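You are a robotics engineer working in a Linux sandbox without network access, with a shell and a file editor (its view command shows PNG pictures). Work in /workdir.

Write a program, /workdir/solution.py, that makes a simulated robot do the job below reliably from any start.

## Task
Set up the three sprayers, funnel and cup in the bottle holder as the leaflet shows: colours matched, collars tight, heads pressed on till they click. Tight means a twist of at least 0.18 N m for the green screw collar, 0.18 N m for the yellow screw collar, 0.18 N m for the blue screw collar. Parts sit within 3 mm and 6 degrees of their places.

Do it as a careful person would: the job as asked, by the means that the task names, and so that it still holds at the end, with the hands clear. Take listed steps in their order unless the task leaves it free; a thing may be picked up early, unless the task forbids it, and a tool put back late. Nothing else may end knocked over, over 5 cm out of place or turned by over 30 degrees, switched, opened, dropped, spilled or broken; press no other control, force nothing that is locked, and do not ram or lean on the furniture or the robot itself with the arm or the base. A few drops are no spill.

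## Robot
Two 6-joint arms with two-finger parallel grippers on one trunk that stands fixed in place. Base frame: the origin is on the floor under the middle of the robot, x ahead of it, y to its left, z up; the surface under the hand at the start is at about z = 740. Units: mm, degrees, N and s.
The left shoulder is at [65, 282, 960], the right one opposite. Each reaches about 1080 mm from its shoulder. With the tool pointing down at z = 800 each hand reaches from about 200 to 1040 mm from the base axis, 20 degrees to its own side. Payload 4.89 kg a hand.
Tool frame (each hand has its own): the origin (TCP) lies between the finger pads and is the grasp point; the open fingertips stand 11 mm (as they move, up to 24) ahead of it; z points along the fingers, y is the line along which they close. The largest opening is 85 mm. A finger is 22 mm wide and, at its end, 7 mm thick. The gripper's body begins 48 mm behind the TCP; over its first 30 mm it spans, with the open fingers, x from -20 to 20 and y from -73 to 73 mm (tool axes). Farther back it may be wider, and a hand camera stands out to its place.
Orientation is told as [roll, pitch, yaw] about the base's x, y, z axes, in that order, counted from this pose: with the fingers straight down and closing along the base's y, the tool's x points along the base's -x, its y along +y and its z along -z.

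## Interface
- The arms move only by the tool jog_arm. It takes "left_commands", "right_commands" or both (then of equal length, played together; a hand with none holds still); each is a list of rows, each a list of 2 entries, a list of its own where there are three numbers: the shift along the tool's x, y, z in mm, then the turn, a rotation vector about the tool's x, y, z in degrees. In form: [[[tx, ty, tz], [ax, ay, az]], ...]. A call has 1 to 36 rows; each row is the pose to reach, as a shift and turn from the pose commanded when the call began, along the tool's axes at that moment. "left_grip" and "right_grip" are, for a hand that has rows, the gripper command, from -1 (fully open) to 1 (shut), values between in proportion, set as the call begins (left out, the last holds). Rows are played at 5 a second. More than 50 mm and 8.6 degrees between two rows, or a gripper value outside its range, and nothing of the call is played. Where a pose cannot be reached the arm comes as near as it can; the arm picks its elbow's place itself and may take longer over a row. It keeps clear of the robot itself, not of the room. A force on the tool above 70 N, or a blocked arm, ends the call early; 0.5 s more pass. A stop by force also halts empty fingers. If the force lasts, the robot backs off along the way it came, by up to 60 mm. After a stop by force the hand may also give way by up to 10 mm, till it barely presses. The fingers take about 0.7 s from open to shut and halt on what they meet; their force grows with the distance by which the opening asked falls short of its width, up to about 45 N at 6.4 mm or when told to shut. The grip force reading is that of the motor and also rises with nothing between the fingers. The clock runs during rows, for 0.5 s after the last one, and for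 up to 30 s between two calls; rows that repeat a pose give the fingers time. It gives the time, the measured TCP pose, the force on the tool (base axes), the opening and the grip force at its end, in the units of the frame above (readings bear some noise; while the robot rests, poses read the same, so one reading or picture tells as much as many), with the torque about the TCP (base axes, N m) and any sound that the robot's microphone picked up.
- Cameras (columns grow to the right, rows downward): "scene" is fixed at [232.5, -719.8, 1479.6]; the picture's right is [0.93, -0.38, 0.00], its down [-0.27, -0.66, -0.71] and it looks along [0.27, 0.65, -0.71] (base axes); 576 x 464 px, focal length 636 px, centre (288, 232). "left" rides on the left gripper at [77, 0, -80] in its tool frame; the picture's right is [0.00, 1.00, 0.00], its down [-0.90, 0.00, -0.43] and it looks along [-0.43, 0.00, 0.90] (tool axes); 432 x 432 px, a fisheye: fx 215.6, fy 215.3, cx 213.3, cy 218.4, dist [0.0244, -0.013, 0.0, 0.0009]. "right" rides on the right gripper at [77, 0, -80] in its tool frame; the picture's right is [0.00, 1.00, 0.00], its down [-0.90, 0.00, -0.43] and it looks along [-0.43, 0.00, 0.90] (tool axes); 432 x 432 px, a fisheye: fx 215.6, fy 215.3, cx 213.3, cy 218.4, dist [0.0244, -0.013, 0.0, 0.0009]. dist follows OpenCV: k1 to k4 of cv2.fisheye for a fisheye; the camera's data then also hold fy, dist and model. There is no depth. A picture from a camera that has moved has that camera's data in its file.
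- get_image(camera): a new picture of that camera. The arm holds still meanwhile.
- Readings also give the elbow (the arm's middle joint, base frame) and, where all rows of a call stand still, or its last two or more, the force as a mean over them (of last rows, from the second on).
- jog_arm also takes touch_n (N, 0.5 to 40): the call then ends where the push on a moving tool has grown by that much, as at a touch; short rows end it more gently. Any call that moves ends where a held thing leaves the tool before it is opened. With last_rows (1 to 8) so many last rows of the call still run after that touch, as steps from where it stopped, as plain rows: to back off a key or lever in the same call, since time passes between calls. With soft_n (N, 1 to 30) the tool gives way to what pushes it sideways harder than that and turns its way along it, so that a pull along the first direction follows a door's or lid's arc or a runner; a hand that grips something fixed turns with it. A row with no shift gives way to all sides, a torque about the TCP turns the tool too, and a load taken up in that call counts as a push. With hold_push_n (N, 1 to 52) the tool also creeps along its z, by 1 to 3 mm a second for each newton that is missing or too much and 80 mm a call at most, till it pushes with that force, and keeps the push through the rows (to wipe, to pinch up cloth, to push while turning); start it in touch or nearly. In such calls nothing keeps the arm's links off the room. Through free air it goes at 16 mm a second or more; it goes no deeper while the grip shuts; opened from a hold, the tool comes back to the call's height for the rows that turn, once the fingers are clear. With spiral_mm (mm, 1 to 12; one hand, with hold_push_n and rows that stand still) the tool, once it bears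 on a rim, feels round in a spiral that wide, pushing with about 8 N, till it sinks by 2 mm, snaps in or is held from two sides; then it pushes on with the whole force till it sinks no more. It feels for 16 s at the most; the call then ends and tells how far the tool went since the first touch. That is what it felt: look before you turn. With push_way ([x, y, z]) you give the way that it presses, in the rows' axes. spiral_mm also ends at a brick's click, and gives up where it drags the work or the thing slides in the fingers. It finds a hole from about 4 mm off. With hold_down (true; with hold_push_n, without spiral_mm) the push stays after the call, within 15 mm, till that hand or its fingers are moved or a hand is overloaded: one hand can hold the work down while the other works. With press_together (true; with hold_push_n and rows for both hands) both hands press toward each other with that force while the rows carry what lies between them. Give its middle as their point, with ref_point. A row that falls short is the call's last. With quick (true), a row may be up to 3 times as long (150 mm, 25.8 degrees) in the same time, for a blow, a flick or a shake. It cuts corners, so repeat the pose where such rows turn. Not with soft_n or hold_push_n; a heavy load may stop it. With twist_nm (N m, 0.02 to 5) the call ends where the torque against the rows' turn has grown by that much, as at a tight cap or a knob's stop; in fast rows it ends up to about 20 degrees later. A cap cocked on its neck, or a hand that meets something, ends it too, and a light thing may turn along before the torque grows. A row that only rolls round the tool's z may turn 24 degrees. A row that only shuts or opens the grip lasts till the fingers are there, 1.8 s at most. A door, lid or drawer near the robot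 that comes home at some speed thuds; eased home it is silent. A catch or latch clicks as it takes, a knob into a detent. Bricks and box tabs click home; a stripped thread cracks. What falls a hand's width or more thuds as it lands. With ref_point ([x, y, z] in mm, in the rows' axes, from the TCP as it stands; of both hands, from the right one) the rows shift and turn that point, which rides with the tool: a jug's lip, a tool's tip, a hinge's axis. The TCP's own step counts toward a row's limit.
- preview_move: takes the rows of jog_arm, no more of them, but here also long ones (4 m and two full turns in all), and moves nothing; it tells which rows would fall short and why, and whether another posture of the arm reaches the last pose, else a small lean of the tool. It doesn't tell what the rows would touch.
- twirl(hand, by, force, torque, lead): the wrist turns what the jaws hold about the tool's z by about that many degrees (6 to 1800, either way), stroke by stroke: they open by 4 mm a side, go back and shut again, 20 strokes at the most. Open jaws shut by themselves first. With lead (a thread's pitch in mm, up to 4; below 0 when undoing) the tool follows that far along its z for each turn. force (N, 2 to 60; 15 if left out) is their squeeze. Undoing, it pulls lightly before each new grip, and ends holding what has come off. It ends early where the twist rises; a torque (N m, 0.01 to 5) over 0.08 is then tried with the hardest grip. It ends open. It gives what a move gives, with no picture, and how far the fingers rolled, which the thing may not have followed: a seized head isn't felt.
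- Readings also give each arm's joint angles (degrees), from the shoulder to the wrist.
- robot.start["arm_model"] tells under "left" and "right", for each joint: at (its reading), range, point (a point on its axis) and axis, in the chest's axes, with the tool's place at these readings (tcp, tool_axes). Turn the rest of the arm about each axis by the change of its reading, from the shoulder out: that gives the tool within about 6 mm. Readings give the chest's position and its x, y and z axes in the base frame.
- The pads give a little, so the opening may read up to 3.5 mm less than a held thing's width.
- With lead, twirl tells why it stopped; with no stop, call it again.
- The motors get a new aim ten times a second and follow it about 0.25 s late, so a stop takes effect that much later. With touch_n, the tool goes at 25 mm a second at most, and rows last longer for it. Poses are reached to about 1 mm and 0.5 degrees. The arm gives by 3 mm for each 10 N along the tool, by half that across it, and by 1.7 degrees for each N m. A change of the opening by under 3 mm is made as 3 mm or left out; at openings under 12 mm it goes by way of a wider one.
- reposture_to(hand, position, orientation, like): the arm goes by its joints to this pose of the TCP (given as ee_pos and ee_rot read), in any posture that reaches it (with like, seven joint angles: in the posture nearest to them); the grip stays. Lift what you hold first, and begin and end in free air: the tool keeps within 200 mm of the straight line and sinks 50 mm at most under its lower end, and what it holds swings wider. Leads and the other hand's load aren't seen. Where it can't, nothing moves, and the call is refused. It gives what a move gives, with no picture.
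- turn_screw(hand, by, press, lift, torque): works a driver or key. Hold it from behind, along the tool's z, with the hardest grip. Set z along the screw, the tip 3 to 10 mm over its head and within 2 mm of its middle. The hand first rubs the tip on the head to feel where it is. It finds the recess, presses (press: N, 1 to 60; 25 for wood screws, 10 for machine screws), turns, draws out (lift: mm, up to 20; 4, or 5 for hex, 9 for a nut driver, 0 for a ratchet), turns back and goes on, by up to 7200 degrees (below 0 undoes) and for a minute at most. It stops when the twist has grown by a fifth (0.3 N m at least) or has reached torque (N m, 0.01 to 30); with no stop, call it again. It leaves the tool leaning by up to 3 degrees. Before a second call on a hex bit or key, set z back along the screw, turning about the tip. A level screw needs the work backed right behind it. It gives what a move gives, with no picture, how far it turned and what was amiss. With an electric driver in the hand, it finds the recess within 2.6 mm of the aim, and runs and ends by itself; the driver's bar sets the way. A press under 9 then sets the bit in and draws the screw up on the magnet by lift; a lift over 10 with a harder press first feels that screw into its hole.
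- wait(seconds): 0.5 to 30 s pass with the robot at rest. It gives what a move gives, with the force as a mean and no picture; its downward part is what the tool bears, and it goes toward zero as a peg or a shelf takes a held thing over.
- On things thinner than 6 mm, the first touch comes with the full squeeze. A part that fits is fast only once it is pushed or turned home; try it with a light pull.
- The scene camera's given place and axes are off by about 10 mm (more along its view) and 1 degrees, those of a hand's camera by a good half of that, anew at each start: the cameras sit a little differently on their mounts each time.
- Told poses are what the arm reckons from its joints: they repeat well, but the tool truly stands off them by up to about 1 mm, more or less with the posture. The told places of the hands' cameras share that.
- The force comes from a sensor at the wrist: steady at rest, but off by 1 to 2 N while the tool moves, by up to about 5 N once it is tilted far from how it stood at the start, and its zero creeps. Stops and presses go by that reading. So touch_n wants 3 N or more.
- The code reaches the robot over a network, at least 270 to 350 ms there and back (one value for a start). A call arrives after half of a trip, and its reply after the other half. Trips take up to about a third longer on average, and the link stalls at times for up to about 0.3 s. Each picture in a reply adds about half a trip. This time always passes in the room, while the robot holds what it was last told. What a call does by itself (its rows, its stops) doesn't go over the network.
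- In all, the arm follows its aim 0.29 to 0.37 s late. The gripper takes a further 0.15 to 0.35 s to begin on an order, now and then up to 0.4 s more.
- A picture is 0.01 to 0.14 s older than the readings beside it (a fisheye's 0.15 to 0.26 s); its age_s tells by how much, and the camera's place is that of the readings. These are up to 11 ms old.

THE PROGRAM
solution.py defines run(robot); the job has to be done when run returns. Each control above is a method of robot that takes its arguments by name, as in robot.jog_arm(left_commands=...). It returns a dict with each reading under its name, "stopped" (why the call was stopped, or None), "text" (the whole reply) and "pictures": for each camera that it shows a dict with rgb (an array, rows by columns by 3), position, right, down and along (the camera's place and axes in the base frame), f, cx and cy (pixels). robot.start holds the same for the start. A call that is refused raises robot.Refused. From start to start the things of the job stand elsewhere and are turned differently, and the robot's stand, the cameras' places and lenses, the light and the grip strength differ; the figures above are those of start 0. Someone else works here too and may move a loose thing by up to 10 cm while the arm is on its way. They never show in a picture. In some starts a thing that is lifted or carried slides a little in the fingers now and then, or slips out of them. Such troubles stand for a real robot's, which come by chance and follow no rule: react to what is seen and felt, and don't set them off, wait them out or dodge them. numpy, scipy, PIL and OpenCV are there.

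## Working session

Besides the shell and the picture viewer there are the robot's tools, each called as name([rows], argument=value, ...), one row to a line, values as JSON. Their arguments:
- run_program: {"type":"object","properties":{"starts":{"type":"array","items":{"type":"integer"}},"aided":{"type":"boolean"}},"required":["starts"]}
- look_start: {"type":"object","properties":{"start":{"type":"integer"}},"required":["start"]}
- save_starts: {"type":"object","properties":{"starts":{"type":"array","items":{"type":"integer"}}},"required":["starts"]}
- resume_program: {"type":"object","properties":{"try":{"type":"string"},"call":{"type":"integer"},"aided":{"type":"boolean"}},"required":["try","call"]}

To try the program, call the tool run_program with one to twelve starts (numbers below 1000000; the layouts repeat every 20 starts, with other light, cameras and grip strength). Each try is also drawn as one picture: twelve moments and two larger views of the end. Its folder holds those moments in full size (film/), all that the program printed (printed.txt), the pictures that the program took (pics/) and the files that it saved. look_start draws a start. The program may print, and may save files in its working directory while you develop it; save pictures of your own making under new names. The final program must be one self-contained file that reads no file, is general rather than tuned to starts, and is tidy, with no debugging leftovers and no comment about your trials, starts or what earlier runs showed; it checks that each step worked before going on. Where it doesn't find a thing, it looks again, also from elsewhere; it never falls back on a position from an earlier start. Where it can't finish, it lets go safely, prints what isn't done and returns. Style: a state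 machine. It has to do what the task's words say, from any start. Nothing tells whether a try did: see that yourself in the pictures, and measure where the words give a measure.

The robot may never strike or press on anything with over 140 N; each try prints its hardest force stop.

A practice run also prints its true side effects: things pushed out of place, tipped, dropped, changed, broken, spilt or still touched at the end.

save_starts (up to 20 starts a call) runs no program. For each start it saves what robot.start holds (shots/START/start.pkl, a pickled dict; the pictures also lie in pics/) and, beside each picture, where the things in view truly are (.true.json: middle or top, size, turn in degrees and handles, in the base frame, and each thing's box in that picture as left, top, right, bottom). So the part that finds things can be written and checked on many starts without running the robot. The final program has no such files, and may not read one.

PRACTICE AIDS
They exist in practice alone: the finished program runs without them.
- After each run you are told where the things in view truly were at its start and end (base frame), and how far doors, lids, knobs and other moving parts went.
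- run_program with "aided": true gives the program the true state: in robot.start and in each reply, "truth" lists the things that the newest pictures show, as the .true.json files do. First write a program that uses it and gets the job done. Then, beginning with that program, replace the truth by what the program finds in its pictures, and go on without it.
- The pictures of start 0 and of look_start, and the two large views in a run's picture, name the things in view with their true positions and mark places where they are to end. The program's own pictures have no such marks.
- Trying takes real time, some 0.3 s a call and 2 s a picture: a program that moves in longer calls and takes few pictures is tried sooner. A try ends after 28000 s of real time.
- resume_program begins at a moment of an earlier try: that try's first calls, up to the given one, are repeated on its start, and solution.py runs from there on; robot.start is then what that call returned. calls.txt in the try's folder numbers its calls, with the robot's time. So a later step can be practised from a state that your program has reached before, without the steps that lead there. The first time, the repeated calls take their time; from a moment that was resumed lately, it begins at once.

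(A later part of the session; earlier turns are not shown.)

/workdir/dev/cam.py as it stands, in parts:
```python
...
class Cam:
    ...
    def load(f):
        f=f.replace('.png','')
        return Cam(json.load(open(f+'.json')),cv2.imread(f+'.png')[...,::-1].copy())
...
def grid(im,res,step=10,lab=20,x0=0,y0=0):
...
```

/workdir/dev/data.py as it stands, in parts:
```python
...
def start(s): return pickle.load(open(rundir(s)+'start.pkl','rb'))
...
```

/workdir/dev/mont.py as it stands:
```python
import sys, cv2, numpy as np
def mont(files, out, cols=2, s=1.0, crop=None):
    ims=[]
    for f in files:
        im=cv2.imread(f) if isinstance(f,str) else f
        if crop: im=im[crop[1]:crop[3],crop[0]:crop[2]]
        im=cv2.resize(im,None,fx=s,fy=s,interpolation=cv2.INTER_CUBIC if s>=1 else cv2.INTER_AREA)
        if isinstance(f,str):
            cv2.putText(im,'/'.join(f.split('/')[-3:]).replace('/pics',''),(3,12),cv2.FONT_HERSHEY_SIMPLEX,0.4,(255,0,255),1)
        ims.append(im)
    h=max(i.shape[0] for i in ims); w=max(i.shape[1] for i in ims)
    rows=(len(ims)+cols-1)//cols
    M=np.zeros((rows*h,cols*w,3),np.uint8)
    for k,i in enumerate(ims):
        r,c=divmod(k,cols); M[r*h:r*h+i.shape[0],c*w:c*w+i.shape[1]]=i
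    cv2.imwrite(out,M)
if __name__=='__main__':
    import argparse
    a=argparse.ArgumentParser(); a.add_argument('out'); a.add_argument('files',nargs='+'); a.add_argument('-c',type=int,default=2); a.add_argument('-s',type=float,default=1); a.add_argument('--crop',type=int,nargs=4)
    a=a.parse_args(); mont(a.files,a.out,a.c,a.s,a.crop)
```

View /workdir/v/a.png

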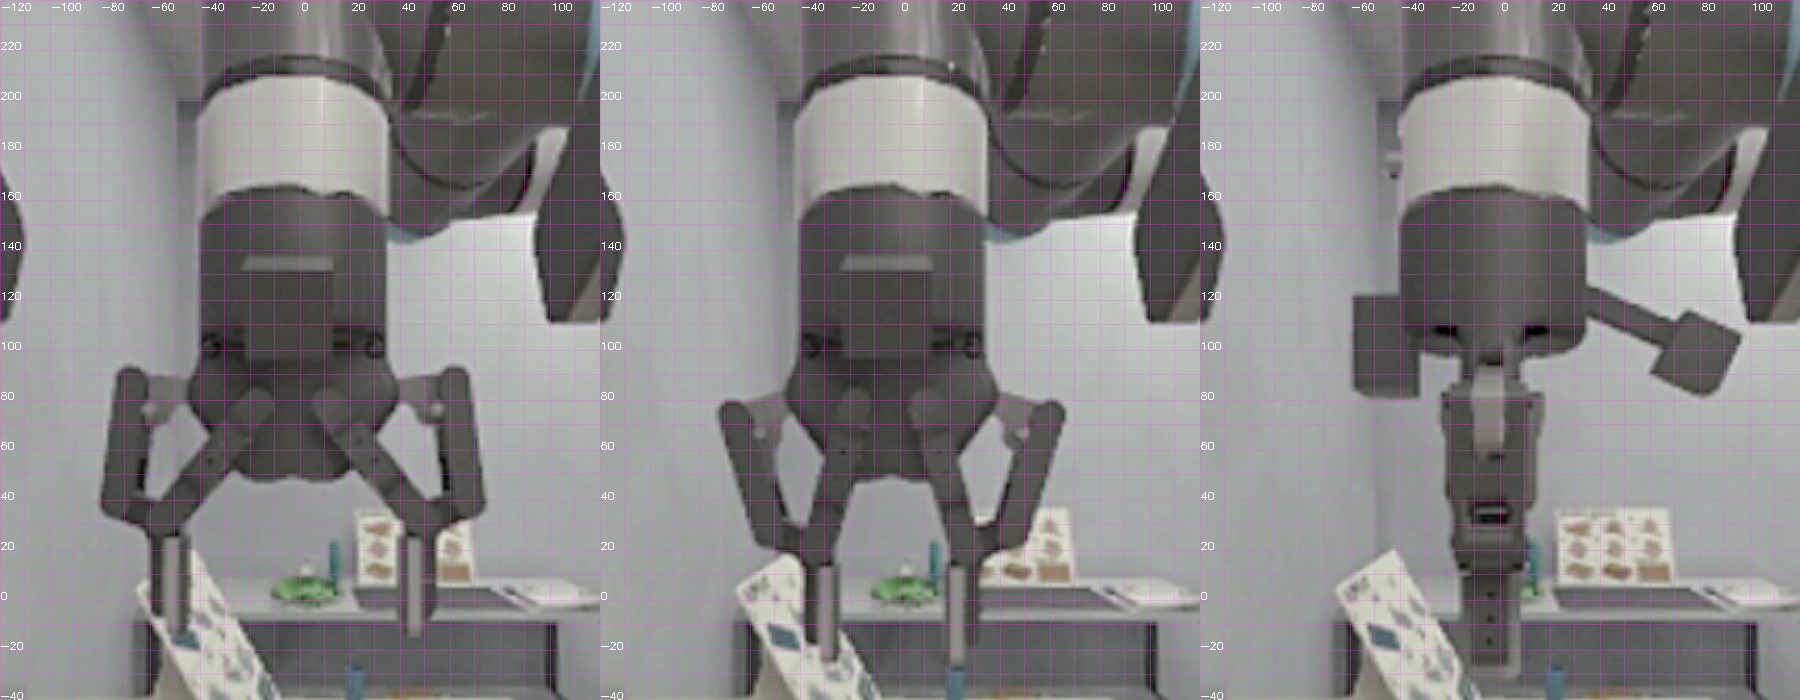

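```bash
cd /workdir
mkdir -p dev/src; cat > dev/src/10_geometry.py <<'E'


# ---------------------------------------------------------------- geometry

X, Y, Z = np.eye(3)


def unit(vectors):
    return vectors / (np.linalg.norm(vectors, axis=-1, keepdims=True) + 1e-12)


def turn(vector):
    """Rotation matrix of a rotation vector in degrees."""
    return Rotation.from_rotvec(np.asarray(vector, float), degrees=True).as_matrix()


def turn_vector(rotation):
    return Rotation.from_matrix(rotation).as_rotvec(degrees=True)


def frame(origin=(0, 0, 0), rotation=np.eye(3)):
    pose = np.eye(4)
    pose[:3, :3], pose[:3, 3] = rotation, origin
    return pose


def invert(pose):
    return frame(-pose[:3, :3].T @ pose[:3, 3], pose[:3, :3].T)


def apply(pose, points):
    return np.asarray(points, float) @ pose[:3, :3].T + pose[:3, 3]


def shifted(pose, shift):
    return frame(pose[:3, 3] + shift, pose[:3, :3])


def wrap(angle, period=360.0):
    return (angle + period / 2) % period - period / 2


def heading(vector):
    return np.degrees(np.arctan2(vector[1], vector[0]))


def angle_between(a, b):
    return np.degrees(np.arctan2(np.linalg.norm(np.cross(a, b)), np.dot(a, b)))


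def swing(a, b):
    """The least rotation that takes direction a to direction b."""
    return turn(unit(np.cross(a, b)) * angle_between(a, b))


def blend(start, end, share):
    """The pose that lies this share of the way from start to end."""
    rotation = turn(share * turn_vector(end[:3, :3] @ start[:3, :3].T)) @ start[:3, :3]
    return frame(start[:3, 3] + share * (end[:3, 3] - start[:3, 3]), rotation)


def circle(radius, z, centre=(0, 0), count=28):
    """Corners of the polygon that keeps closest to a level circle."""
    a = np.arange(count) * 2 * np.pi / count
    radius = radius * (1 + (np.pi / count) ** 2 / 3)
    return np.column_stack([centre[0] + radius * np.cos(a), centre[1] + radius * np.sin(a), np.full(count, z)])


def rounded(half_x, half_y, radius, z, centre=(0, 0)):
    """Corners of a level rectangle with rounded corners."""
    points = []
    for quarter, (sx, sy) in enumerate([(1, 1), (-1, 1), (-1, -1), (1, -1)]):
        for a in (quarter + np.linspace(0, 1, 4)) * np.pi / 2:
            points.append([centre[0] + sx * (half_x - radius) + radius * np.cos(a),
                           centre[1] + sy * (half_y - radius) + radius * np.sin(a), z])
    return np.array(points)


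def box(xs, ys, zs):
    return np.array(list(itertools.product(xs, ys, zs)), float)


def lathe(*profile, centre=(0, 0), count=28):
    """Corners of a round solid, from (radius, height) pairs."""
    return np.vstack([circle(radius, z, centre, count) for radius, z in profile])


def extrude(profile, half_y):
    """Corners of a prism along y, from (x, z) pairs."""
    return np.array([[x, y, z] for x, z in profile for y in (-half_y, half_y)], float)


def points_along(starts, ends, spacing):
    """Evenly spaced points on a list of segments, with the index of each point's segment."""
    lengths = np.linalg.norm(ends - starts, axis=1)
    reach = np.cumsum(lengths)
    at = np.arange(spacing / 2, reach[-1] if len(reach) else 0, spacing)
    index = np.searchsorted(reach, at)
    share = 1 - (reach[index] - at) / lengths[index]
    return starts[index] + share[:, None] * (ends - starts)[index], index


class Shape:
    """A rigid body made of coloured convex solids, with flat marks (holes, stripes) on upward faces."""

    def __init__(self, solids, marks=()):
        self.corners = [np.asarray(corners, float) for corners, _ in solids]
        self.colours = np.array([colour for _, colour in solids])
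        self.marks = list(marks)
        hulls = [ConvexHull(corners) for corners in self.corners]
        planes = [hull.equations[np.unique(hull.equations.round(4), axis=0, return_index=True)[1]]
                  for hull in hulls]
        most = max(map(len, planes))
        self.planes = np.array([p[np.arange(most) % len(p)] for p in planes], np.float32)
        edges = [(hull.points[np.delete(hull.simplices[face], k)], hull.equations[[face, other]], colour)
                 for hull, colour in zip(hulls, self.colours)
                 for face, others in enumerate(hull.neighbors) for k, other in enumerate(others)
                 if face < other and hull.equations[face, :3] @ hull.equations[other, :3] < 0.99999]
        self.edge_ends, self.edge_faces, self.edge_colours = (np.array(column) for column in zip(*edges))
        self.points = np.vstack(self.corners)
        self.centre = (self.points.min(axis=0) + self.points.max(axis=0)) / 2
        self.radius = np.linalg.norm(self.points - self.centre, axis=1).max()

    def cast(self, origins, rays, grow=0.0):
        """How far each ray goes till it meets the body (inf if never), and the colour that it meets."""
        rays = np.asarray(rays, np.float32)
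        normals = self.planes[..., :3].reshape(-1, 3).T
        size = (-1,) + self.planes.shape[:2]
        height = (np.asarray(origins, np.float32) @ normals).reshape(size) + self.planes[..., 3] - np.float32(grow)
        slope = (rays @ normals).reshape(size)
        slope[np.abs(slope) < 1e-7] = 1e-7
        crossing = -height / slope
        enter = np.where(slope < 0, crossing, -np.inf).max(axis=2)
        leave = np.where(slope > 0, crossing, np.inf).min(axis=2)
        enter[(enter >= leave) | (leave < 0)] = np.inf
        return enter.min(axis=1), self.colours[enter.argmin(axis=1)]

    def gap(self, points):
        """A lower bound on each point's distance from the body, below zero inside it."""
        heights = np.asarray(points, np.float32) @ self.planes[..., :3].reshape(-1, 3).T
        return (heights.reshape((-1,) + self.planes.shape[:2]) + self.planes[..., 3]).max(axis=2).min(axis=1)

    def outline(self, eye, spacing):
        """The colour edges that show from eye: points, outward normals across the view, inside colours."""
        front = self.edge_faces[..., :3] @ eye + self.edge_faces[..., 3] > 0
        rim = front[:, 0] != front[:, 1]
        starts, ends = self.edge_ends[rim, 0], self.edge_ends[rim, 1]
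        outward, colours = self.edge_faces[rim, :, :3].sum(axis=1), self.edge_colours[rim]
        painted = np.zeros(len(starts), bool)
        for corners, colour in self.marks:
            if eye[2] > corners[0, 2] + 0.2 * np.linalg.norm(eye - corners[0]):
                following = np.roll(corners, -1, axis=0)
                starts, ends = np.vstack([starts, corners]), np.vstack([ends, following])
                outward = np.vstack([outward, np.cross(following - corners, Z)])
                colours = np.append(colours, [colour] * len(corners))
                painted = np.append(painted, [True] * len(corners))
        points, index = points_along(starts, ends, spacing)
        normals = unit(np.cross((ends - starts)[index], points - eye))
        normals *= np.sign(np.sum(normals * outward[index], axis=1))[:, None]
        depth, behind = self.cast(eye, unit(points + 0.4 * normals - eye))
        hidden = depth < np.linalg.norm(points - eye, axis=1) - 2.5
        merged = np.isfinite(depth) & (behind == colours[index]) & ~painted[index]
        keep = ~hidden & ~merged
        return points[keep], normals[keep], colours[index][keep]
E
cat > dev/src/00_head.py <<'E'
"""Sets up three sprayers, a funnel and a cup in the bottle holder, in the order of the leaflet."""

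import functools
import itertools
from dataclasses import dataclass, field
from enum import Enum, auto

import cv2
import numpy as np
from scipy import ndimage
from scipy.spatial import ConvexHull
from scipy.spatial.transform import Rotation
E
cat > dev/src/20_shapes.py <<'E'


# ---------------------------------------------------------------- the things and the hand (mm)

GREEN, YELLOW, BLUE, RED, WOOD, WHITE, GREY, DARK = range(8)
COLOUR_NAMES = {GREEN: "green", YELLOW: "yellow", BLUE: "blue"}

TABLE = 740.0
HOLDER_TOP, POCKET_FLOOR = 40.0, 6.0
POCKETS = {GREEN: (30.0, 90.0), YELLOW: (30.0, 0.0), BLUE: (30.0, -90.0)}
CUP_HOLE, FUNNEL_HOLE = (-37.0, 45.0), (-37.0, -45.0)

HOLDER = Shape(
    [(np.vstack([rounded(66, 128, 7, 0), rounded(66, 128, 7, HOLDER_TOP)]), GREY)],
    [(rounded(22.5, 22.5, 3.5, HOLDER_TOP, at), DARK) for at in POCKETS.values()]
    + [(rounded(5.75, 22.4, 0.1, HOLDER_TOP, (x - 31.5, y)), colour) for colour, (x, y) in POCKETS.items()]
    + [(circle(18.1, HOLDER_TOP, CUP_HOLE), DARK), (circle(6.0, HOLDER_TOP, FUNNEL_HOLE), DARK)])


def finger_reach(opening):
    """How far the fingertips stand ahead of the tool's origin at this opening."""
    return np.sqrt(57.5 ** 2 - (opening / 2 - 5.65) ** 2) - 33.0


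@functools.lru_cache(maxsize=None)
def hand_shape(opening):
    """The gripper with its camera and wrist, in the tool frame."""
    tip, pad = finger_reach(opening), opening / 2
    knuckle = 68.0 + 5.0 * (opening / 85.0) ** 2
    solids = [box((-20, 20), (-25, 25), (-48, -100)), box((-20, 20), (-43, 43), (-70, -100)),
              lathe((40, -97), (40, -215), count=12),
              box((64, 102), (-15, 15), (-82, -118)), box((35, 70), (-10, 10), (-100, -128)),
              box((-58, -30), (-16, 16), (-80, -122))]
    for side in (np.array([1, 1, 1]), np.array([1, -1, 1])):
        solids += [
            side * np.vstack([box((-11, 11), (pad, pad + 7), (tip,)),
                              box((-11, 11), (pad, pad + 14), (tip - 9, tip - 40))]),
            side * np.vstack([box((-14, 14), (pad, pad + 18), (tip - 37,)),
                              box((-14, 14), (pad, pad + 34), (tip - 45, tip - 54))]),
            side * np.vstack([box((-20, 20), (pad - 1, pad + 14), (tip - 44,)), box((-20, 20), (6, 21), (-82,))]),
            side * np.vstack([box((-10, 10), (pad + 18, pad + 34), (tip - 48,)),
                              box((-10, 10), (40, knuckle), (-72, -93))])]
    return Shape([(corners, DARK) for corners in solids])
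E
cat > dev/src/30_vision.py <<'E'


# ---------------------------------------------------------------- cameras

CAMERA_MOUNT = frame((77, 0, -80), np.array([[0, -0.90328, -0.42905], [1, 0, 0], [0, -0.42905, 0.90328]]))
HUES = {GREEN: (205, 24), YELLOW: (279, 11), BLUE: (127, 22), RED: (353, 18), WOOD: (313, 14)}


def ramp(value, low, high):
    return np.clip((value - low) / (high - low), 0, 1)


def log_colour(rgb):
    """Red and blue against green, and brightness, as logarithms."""
    red, green, blue = np.moveaxis(np.log(np.maximum(rgb, 0) + 4.0), -1, 0)
    return np.stack([red - green, blue - green, (red + green + blue) / 3], axis=-1)


def colour_shares(tone):
    """How much each tone, taken against the table's, looks like each colour (last axis, 0 to 1)."""
    red, blue, light = np.moveaxis(tone, -1, 0)
    red, blue = red + 0.02, blue - 0.04
    hue, chroma = np.degrees(np.arctan2(blue, red)), np.hypot(red, blue)
    vivid = ramp(chroma, 0.14, 0.30) * ramp(light, -2.6, -2.1)
    shares = [vivid * ramp(np.abs(wrap(hue - middle)), width + 8, width) for middle, width in HUES.values()]
    pale = ramp(chroma, 0.26, 0.14)
    shares.append(pale * np.maximum(ramp(light, 0.05, 0.25), ramp(blue, -0.02, 0.03) * ramp(light, -0.4, -0.15)))
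    shares.append(pale * ramp(light, -0.2, -0.4) * ramp(light, -1.3, -1.0))
    shares.append(ramp(light, -0.9, -1.3))
    return np.stack(shares, axis=-1).astype(np.float32)


@dataclass
class Camera:
    """What has been learnt about one hand's camera."""
    correction: np.ndarray = field(default_factory=frame)
    table_tint: np.ndarray = field(default_factory=lambda: np.zeros(2))
    margin: float = 7.0


class View:
    """One picture from a hand's fisheye camera."""

    def __init__(self, picture, camera, opening):
        self.camera, self.opening = camera, int(round(opening))
        self.rgb = np.ascontiguousarray(picture["rgb"])
        u, _, vt = np.linalg.svd(np.column_stack([picture["right"], picture["down"], picture["along"]]))
        self.told = frame(picture["position"], u @ vt)
        self.tool = self.told @ invert(CAMERA_MOUNT)
        self.focal = np.array([picture["f"], picture["fy"]])
        self.middle = np.array([picture["cx"], picture["cy"]])
        self.distortion = np.append(np.asarray(picture["dist"])[::-1], 1.0)

    @property
    def pose(self):
        return self.told @ self.camera.correction

    @property
    def eye(self):
        return self.pose[:3, 3]

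    def project(self, points):
        local = apply(invert(self.pose), points)
        across = np.hypot(local[..., 0], local[..., 1]) + 1e-9
        angle = np.arctan2(across, local[..., 2])
        bent = angle * np.polyval(self.distortion, np.minimum(angle, 1.5) ** 2)
        return (self.middle + self.focal * local[..., :2] * (bent / across)[..., None]).astype(np.float32)

    def in_frame(self, pixels):
        size = np.array(self.rgb.shape[1::-1])
        inside = np.all((pixels > 3) & (pixels < size - 4), axis=-1)
        return inside & (np.linalg.norm((pixels - self.middle) / self.focal, axis=-1) < 1.03)

    def past_hand(self, points):
        """Which points the hand itself does not hide."""
        to_tool = invert(self.tool)
        eye, local = apply(to_tool, self.eye), apply(to_tool, points)
        rays = unit(local - eye)
        depth, _ = hand_shape(self.opening).cast(eye + 45 * rays, rays, self.camera.margin)
        return depth + 45 > np.linalg.norm(local - eye, axis=1)

    def sample(self, image, pixels):
        return cv2.remap(image, pixels, None, cv2.INTER_LINEAR, borderMode=cv2.BORDER_REPLICATE)

    @functools.cached_property
    def image(self):
        return self.rgb.astype(np.float32)

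    @functools.cached_property
    def table_light(self):
        tone = log_colour(cv2.blur(self.image, (5, 5))[::4, ::4])
        alike = np.linalg.norm(tone[..., :2] - self.camera.table_tint, axis=-1) < 0.05
        light = tone[alike & (tone[..., 2] > 3.8), 2]
        return np.median(light) if len(light) > 50 else np.percentile(tone[..., 2], 85)

    def tone(self, rgb):
        return log_colour(rgb) - np.append(self.camera.table_tint, self.table_light).astype(np.float32)


@dataclass
class Thing:
    name: str
    shape: Shape
    pose: np.ndarray = None

    @property
    def middle(self):
        return apply(self.pose, self.shape.centre)

    def blocks(self, eye, points):
        """Which points this thing hides from eye."""
        rays, to_here = unit(points - eye), self.middle - eye
        near = np.linalg.norm(np.cross(rays, to_here), axis=1) < self.shape.radius + 1
        if near.any():
            depth, _ = self.shape.cast(apply(invert(self.pose), eye), rays[near] @ self.pose[:3, :3], 0.7)
            near[near] = depth < np.linalg.norm(points[near] - eye, axis=1) - 3
        return near


@dataclass
class Edges:
    """Outline points of a model, and how far out along their normals the picture has an edge."""
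    points: np.ndarray
    normals: np.ndarray
    offsets: np.ndarray
    strengths: np.ndarray
    pixel: np.ndarray

    def weights(self, reach):
        miss = self.offsets / self.pixel / max(0.25 * reach, 0.5)
        return self.strengths / (1 + miss ** 2) ** 2 / (0.6 * self.pixel) ** 2

    def slopes(self, pivot):
        """How the offsets follow a shift (mm) and a turn about pivot (degrees)."""
        return np.hstack([self.normals, np.radians(np.cross(self.points - pivot, self.normals))])

    def hits(self):
        return ramp(self.strengths, 0.05, 0.4) * ramp(np.abs(self.offsets / self.pixel), 1.5, 0.7)


def find_edges(view, shape, pose, reach, others=()):
    """Searches the picture for the shape's outline, up to reach pixels from where it is expected."""
    eye = view.eye
    spacing = np.linalg.norm(apply(pose, shape.centre) - eye) / view.focal[0] * max(1.5, shape.radius / 30)
    points, normals, colours = shape.outline(apply(invert(pose), eye), spacing)
    points, normals = apply(pose, points), normals @ pose[:3, :3].T
    keep = view.in_frame(view.project(points))
    if keep.any():
        keep[keep] = view.past_hand(points[keep])
    for thing in others:
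        keep &= ~thing.blocks(eye, points)
    points, normals, colours = points[keep], normals[keep], colours[keep]
    pixel = np.linalg.norm(points - eye, axis=1) / view.focal[0]
    if not len(points):
        return Edges(points, normals, pixel, pixel, pixel)

    steps = np.arange(-reach - 2, reach + 2.1, 0.5)
    probes = points[:, None] + normals[:, None] * (pixel[:, None] * steps)[..., None]
    rgb = ndimage.gaussian_filter1d(view.sample(view.image, view.project(probes)), 1.0, axis=1, mode="nearest")
    tone, rows = view.tone(rgb), np.arange(len(points))
    share = colour_shares(tone)[rows, :, colours]
    share = np.where(colours[:, None] == DARK, -2.0 * tone[..., 2], share)
    whiteness = 2.5 * tone[..., 2] - 3.0 * np.hypot(tone[..., 0] + 0.03, tone[..., 1] - 0.08)
    share = np.where(colours[:, None] == WHITE, whiteness, share)
    change = np.linalg.norm(rgb[:, 4:-2] - rgb[:, 2:-4], axis=2)
    fitting = np.clip(share[:, :-8] - share[:, 8:], 0, 1)
    peak = (change[:, 1:-1] >= change[:, :-2]) & (change[:, 1:-1] >= change[:, 2:])
    strength = peak * fitting * ramp(change[:, 1:-1], 1.5, 10) 
    best = np.argmax(strength * change[:, 1:-1] ** 0.3 * np.exp(-0.5 * (steps[4:-4] / reach) ** 2), axis=1)
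    before, at, after = (change[rows, best + k] for k in range(3))
    fine = np.clip(0.5 * (before - after) / np.minimum(before - 2 * at + after, -1e-6), -0.5, 0.5)
    return Edges(points, normals, (steps[4 + best] + 0.5 * fine) * pixel, strength[rows, best], pixel)
E
cat > dev/build.sh <<'E'
#!/bin/bash
cd /workdir; cat dev/src/*.py > dev/lib.py
E
chmod +x dev/build.sh; dev/build.sh
cat > dev/geo.py <<'E'
import sys,glob; sys.path.insert(0,'/workdir/dev')
from lib import *
import lib,pickle
from mont import mont
np.set_printoptions(precision=2,suppress=True,linewidth=160)
def LV(f,cams,op=85):
    r=pickle.load(open(f if f.endswith('pkl') else f+'.pkl','rb')); (h,p),=r['pictures'].items(); return View(p,cams[h],op)
def draw(view,items,s=3,crop=None,rot=False):
    im=cv2.resize(view.rgb[...,::-1],None,fx=s,fy=s,interpolation=cv2.INTER_CUBIC)
    im=np.clip((im/255.)**.8*255,0,255).astype(np.uint8); allp=[]
    for it in items:
        if isinstance(it,Edges):
            if not len(it.points): continue
            for p,q,w in zip(view.project(it.points),view.project(it.points+it.normals*it.offsets[:,None]),it.hits()):
                allp.append(p); cv2.circle(im,tuple(int(x) for x in (p+.5)*s),1,(255,0,255) if w>.5 else (0,0,255),-1)
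        else:
            sh,T=it; pts,_,_=sh.outline(apply(invert(T),view.eye),2.0)
            for p in view.project(apply(T,pts)): allp.append(p); cv2.circle(im,tuple(int(x) for x in (p+.5)*s),1,(255,0,255),-1)
    if crop and allp:
        c=((np.min(allp,0)+np.max(allp,0))/2+.5)*s; im=cv2.getRectSubPix(im,(crop,crop),tuple(float(round(x))+.5 for x in c))
    return cv2.rotate(im,cv2.ROTATE_180) if rot else im
def calib(views,cams,H,reaches=(8,8,4,4,2,2,2),shape=None,freez=False):
    cl=list(cams.values())
    for reach in reaches:
        n=6+6*len(cl); A=np.diag([0,0,.01 if freez else 1e4,1e5,1e5,0]+([1/25.]*3+[1/.5]*3)*len(cl))+1e-9*np.eye(n); b=np.zeros(n); E=[]
        for v in views:
            e=find_edges(v,shape or HOLDER,H,reach); E.append(e)
            J=np.zeros((len(e.points),n)); J[:,:6]=e.slopes(H[:3,3]); k=6+6*[i for i,c in enumerate(cl) if c is v.camera][0]
            s=e.slopes(v.eye); R=v.pose[:3,:3]; J[:,k:k+6]=-np.hstack([s[:,:3]@R,s[:,3:]@R])
            w=e.weights(reach); A+=J.T@(J*w[:,None]); b+=J.T@(w*e.offsets)
        d=np.linalg.solve(A,b); H=frame(H[:3,3]+d[:3],turn(d[3:6])@H[:3,:3])
        for i,c in enumerate(cl): c.correction=c.correction@frame(d[6+6*i:9+6*i],turn(d[9+6*i:12+6*i]))
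    for c in cl: c.margin=2.
    return H,E
def tint(views):
    for cam in {id(v.camera):v.camera for v in views}.values():
        t=np.vstack([log_colour(cv2.blur(v.image,(5,5))[30:200:4,100:330:4]).reshape(-1,3) for v in views if v.camera is cam])
        t=t[t[:,2]>np.percentile(t[:,2],50)]; cam.table_tint=np.median(t[:,:2],0)
def start0():
    cams={'left':Camera(),'right':Camera()}
    V=[LV(f,cams) for f in sorted(glob.glob('/workdir/runs/004_start0/cal_*.pkl'))]; tint(V)
    H,E=calib(V,cams,frame([650,-3,740]))
    return cams,V,H,E
E
python3 - <<'E'
import sys; sys.path.insert(0,'dev')
from geo import *
import time; t=time.time()
cams,V,H,E=start0(); print(time.time()-t)
print(H[:3,3],turn_vector(H[:3,:3]))
for h,c in cams.items(): print(h,c.correction[:3,3],turn_vector(c.correction[:3,:3]),c.table_tint)
for v,e in zip(V,E):
    w=e.weights(2); J=e.slopes(H[:3,3]+[0,0,40]); d=np.linalg.solve(J.T@(J*w[:,None]),J.T@(w*e.offsets)); r=(e.offsets-J@d)/e.pixel
    print(len(w),'hit %.2f'%e.hits().mean(),d,'rms px %.2f'%np.sqrt(np.average(r**2,weights=w)))
mont([draw(V[k],[E[k]],3,800) for k in (0,11)],'v/a.png',2,1)
E
```

```text
0.8207380771636963
[649.87   0.85 740.  ] [0.   0.   0.36]
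left [-3.96 -0.8   0.11] [-0.41  0.41 -0.46] [ 0.02 -0.17]
right [ 4.76 -3.    0.26] [-0.76 -0.19 -0.27] [ 0.04 -0.16]
288 hit 0.87 [ 0.03 -0.19 -0.18  0.11 -0.01  0.01] rms px 0.15
286 hit 0.88 [ 0.17 -0.36 -0.01 -0.   -0.11  0.05] rms px 0.17
281 hit 0.80 [-0.04 -0.26  0.17  0.22 -0.28 -0.02] rms px 0.17
258 hit 0.84 [ 0.11 -0.11 -0.21 -0.   -0.1   0.01] rms px 0.16
259 hit 0.79 [-0.23 -0.11  0.48  0.26  0.12  0.06] rms px 0.17
273 hit 0.74 [ 0.15  0.05 -0.22  0.01  0.22  0.04] rms px 0.19
286 hit 0.84 [ 0.07 -0.1  -0.02  0.11 -0.    0.02] rms px 0.15
293 hit 0.78 [ 0.02 -0.39  0.21 -0.01 -0.01  0.02] rms px 0.15
271 hit 0.77 [ 0.1  -0.06  0.06  0.    0.22  0.01] rms px 0.17
272 hit 0.82 [-0.01  0.01  0.07  0.02  0.46  0.05] rms px 0.16
286 hit 0.84 [ 0.12  0.27 -0.13  0.12 -0.02 -0.05] rms px 0.14
288 hit 0.87 [-0.02  0.29  0.14 -0.05  0.19 -0.06] rms px 0.16
282 hit 0.79 [-0.05 -0.04 -0.01  0.13 -0.28  0.  ] rms px 0.15
262 hit 0.80 [-0.1  -0.01 -0.02 -0.17  0.04 -0.04] rms px 0.16
261 hit 0.85 [-0.01  0.18  0.24  0.08  0.22  0.03] rms px 0.16
274 hit 0.74 [ 0.13  0.2  -0.18 -0.16  0.11 -0.02] rms px 0.17
284 hit 0.82 [ 0.01  0.19 -0.03 -0.02  0.07 -0.05] rms px 0.14
299 hit 0.76 [ 0.04  0.34  0.39  0.14 -0.16 -0.01] rms px 0.15
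```

View /workdir/v/a.png

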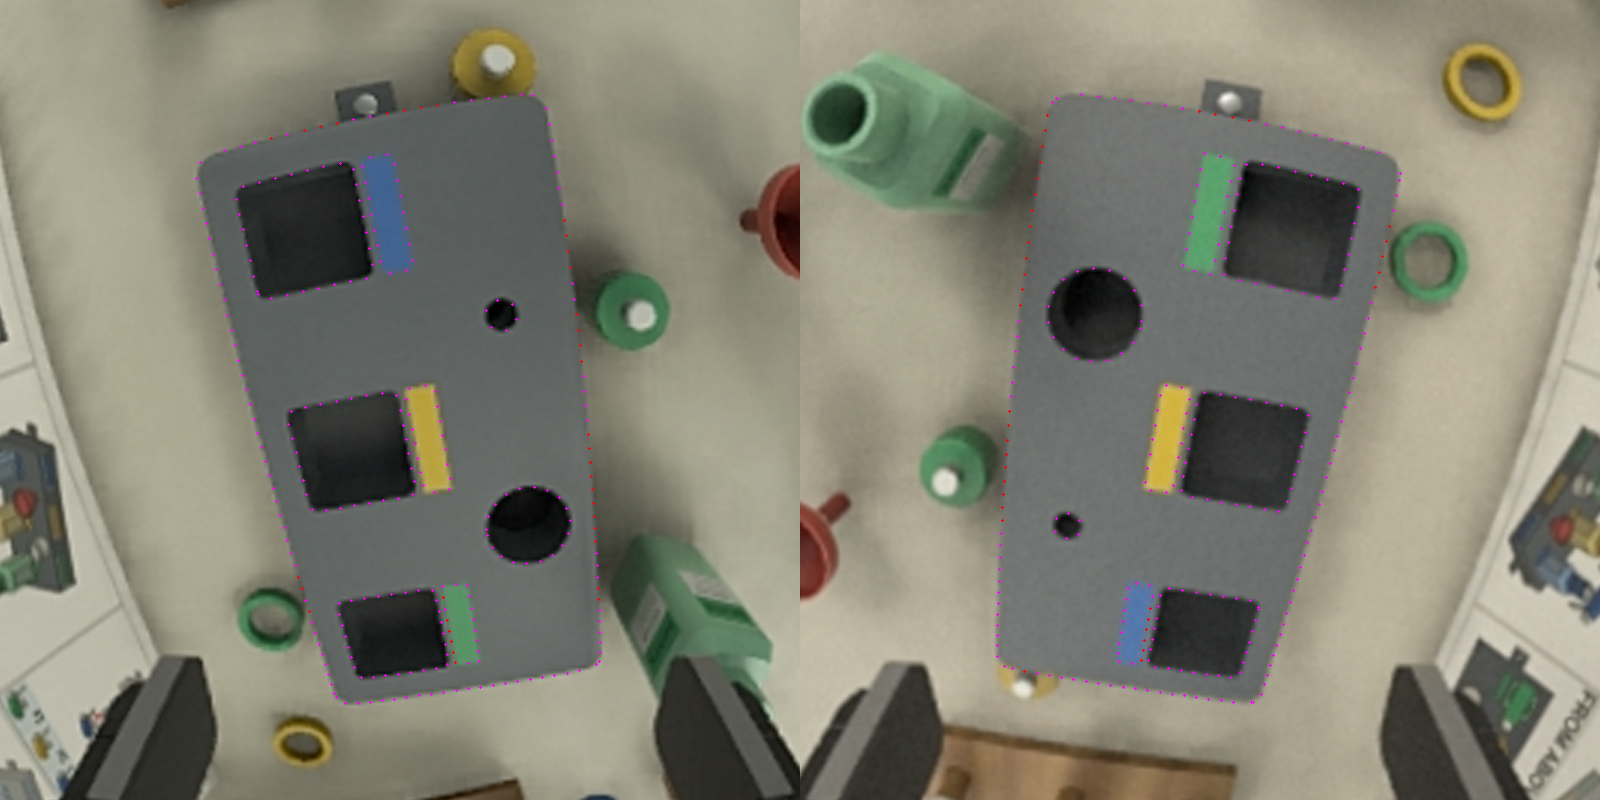

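```bash
cd /workdir; python3 - <<'E'
import sys; sys.path.insert(0,'dev')
from geo import *
from cam import grid
cams,V,H,E=start0()
# per-feature offsets
feats={'pg':(30,90,24),'py':(30,0,24),'pb':(30,-90,24),'cup':(-37,45,20),'fun':(-37,-45,8)}
P=np.vstack([apply(invert(H),e.points) for e in E]); N=np.vstack([e.normals@H[:3,:3] for e in E]); O=np.concatenate([e.offsets for e in E]); W=np.concatenate([e.weights(3) for e in E])
def fit(m,name):
    n=N[m]; h=np.linalg.norm(n[:,:2],axis=1); J=np.c_[n[:,0],n[:,1],n[:,2],np.abs(n[:,0]),np.abs(n[:,1])] if name not in('cup','fun') else np.c_[n[:,0],n[:,1],n[:,2],h]
    print(name,m.sum(),np.linalg.lstsq(J*np.sqrt(W[m])[:,None],O[m]*np.sqrt(W[m]),rcond=None)[0])
for k,(x,y,r) in feats.items(): fit((abs(P[:,0]-x)<r)&(abs(P[:,1]-y)<r),k)
for y in (90,0,-90): fit((abs(P[:,0]+1.5)<6.5)&(abs(P[:,1]-y)<24),'strip')
fit(((abs(P[:,0])>60)|(abs(P[:,1])>120))&(P[:,2]>39),'outer')
D='runs/003_start0/'
def side(n,c,w,h,res=.2,ex=None):
    v=LV(D+n,cams); c=np.array(c,float)
    if ex is None: d=c-v.eye; ex=unit(np.cross(d,Z))
    a,b=np.meshgrid((np.arange(int(w/res))+.5)*res-w/2,(np.arange(int(h/res))+.5)*res-h/2)
    im=cv2.remap(v.rgb,v.project(c+a[...,None]*ex-b[...,None]*Z),None,cv2.INTER_CUBIC)[...,::-1]
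    print(n,'elev',np.degrees(np.arcsin(unit(v.eye-c)[2])),np.linalg.norm(v.eye-c))
    return grid(np.clip((im/255.)**.75*255,0,255).astype(np.uint8),res,5,10,0,c[2]-740)
a=side('l7',[417,73,800],80,140); b=side('f1',[486,-72,775],70,80,.12); c=side('l8',[505,326,760],50,60,.1)
d=side('s1',[553,-261,790],100,100,.15,ex=np.array([0,-1.,0]))
hh=700; pad=lambda i:cv2.copyMakeBorder(i,0,hh-i.shape[0],0,0,0)
cv2.imwrite('v/a.png',np.hstack([pad(a),pad(b),pad(c),pad(d)]))
E
```

```text
pg 489 [ 0.03  0.11 -0.06  0.01  0.06]
py 491 [ 0.02 -0.04 -0.09  0.12  0.02]
pb 491 [-0.01 -0.08  0.08  0.07  0.  ]
cup 322 [-0.04 -0.    0.18  0.01]
fun 108 [-0.04 -0.05  0.23 -0.02]
strip 318 [ 0.03  0.1   0.28 -0.02 -0.18]
strip 317 [ 0.01 -0.04  0.41 -0.02 -0.12]
strip 318 [ 0.05 -0.02  0.34 -0.05 -0.19]
outer 1851 [-0.02  0.05 -0.31  0.03  0.07]
l7 elev 17.697857443238195 161.5036653239993
f1 elev 24.600482744132528 150.38321259402403
l8 elev 33.81714798637155 126.35578874624038
s1 elev 17.860122147447495 151.18160326539584
```

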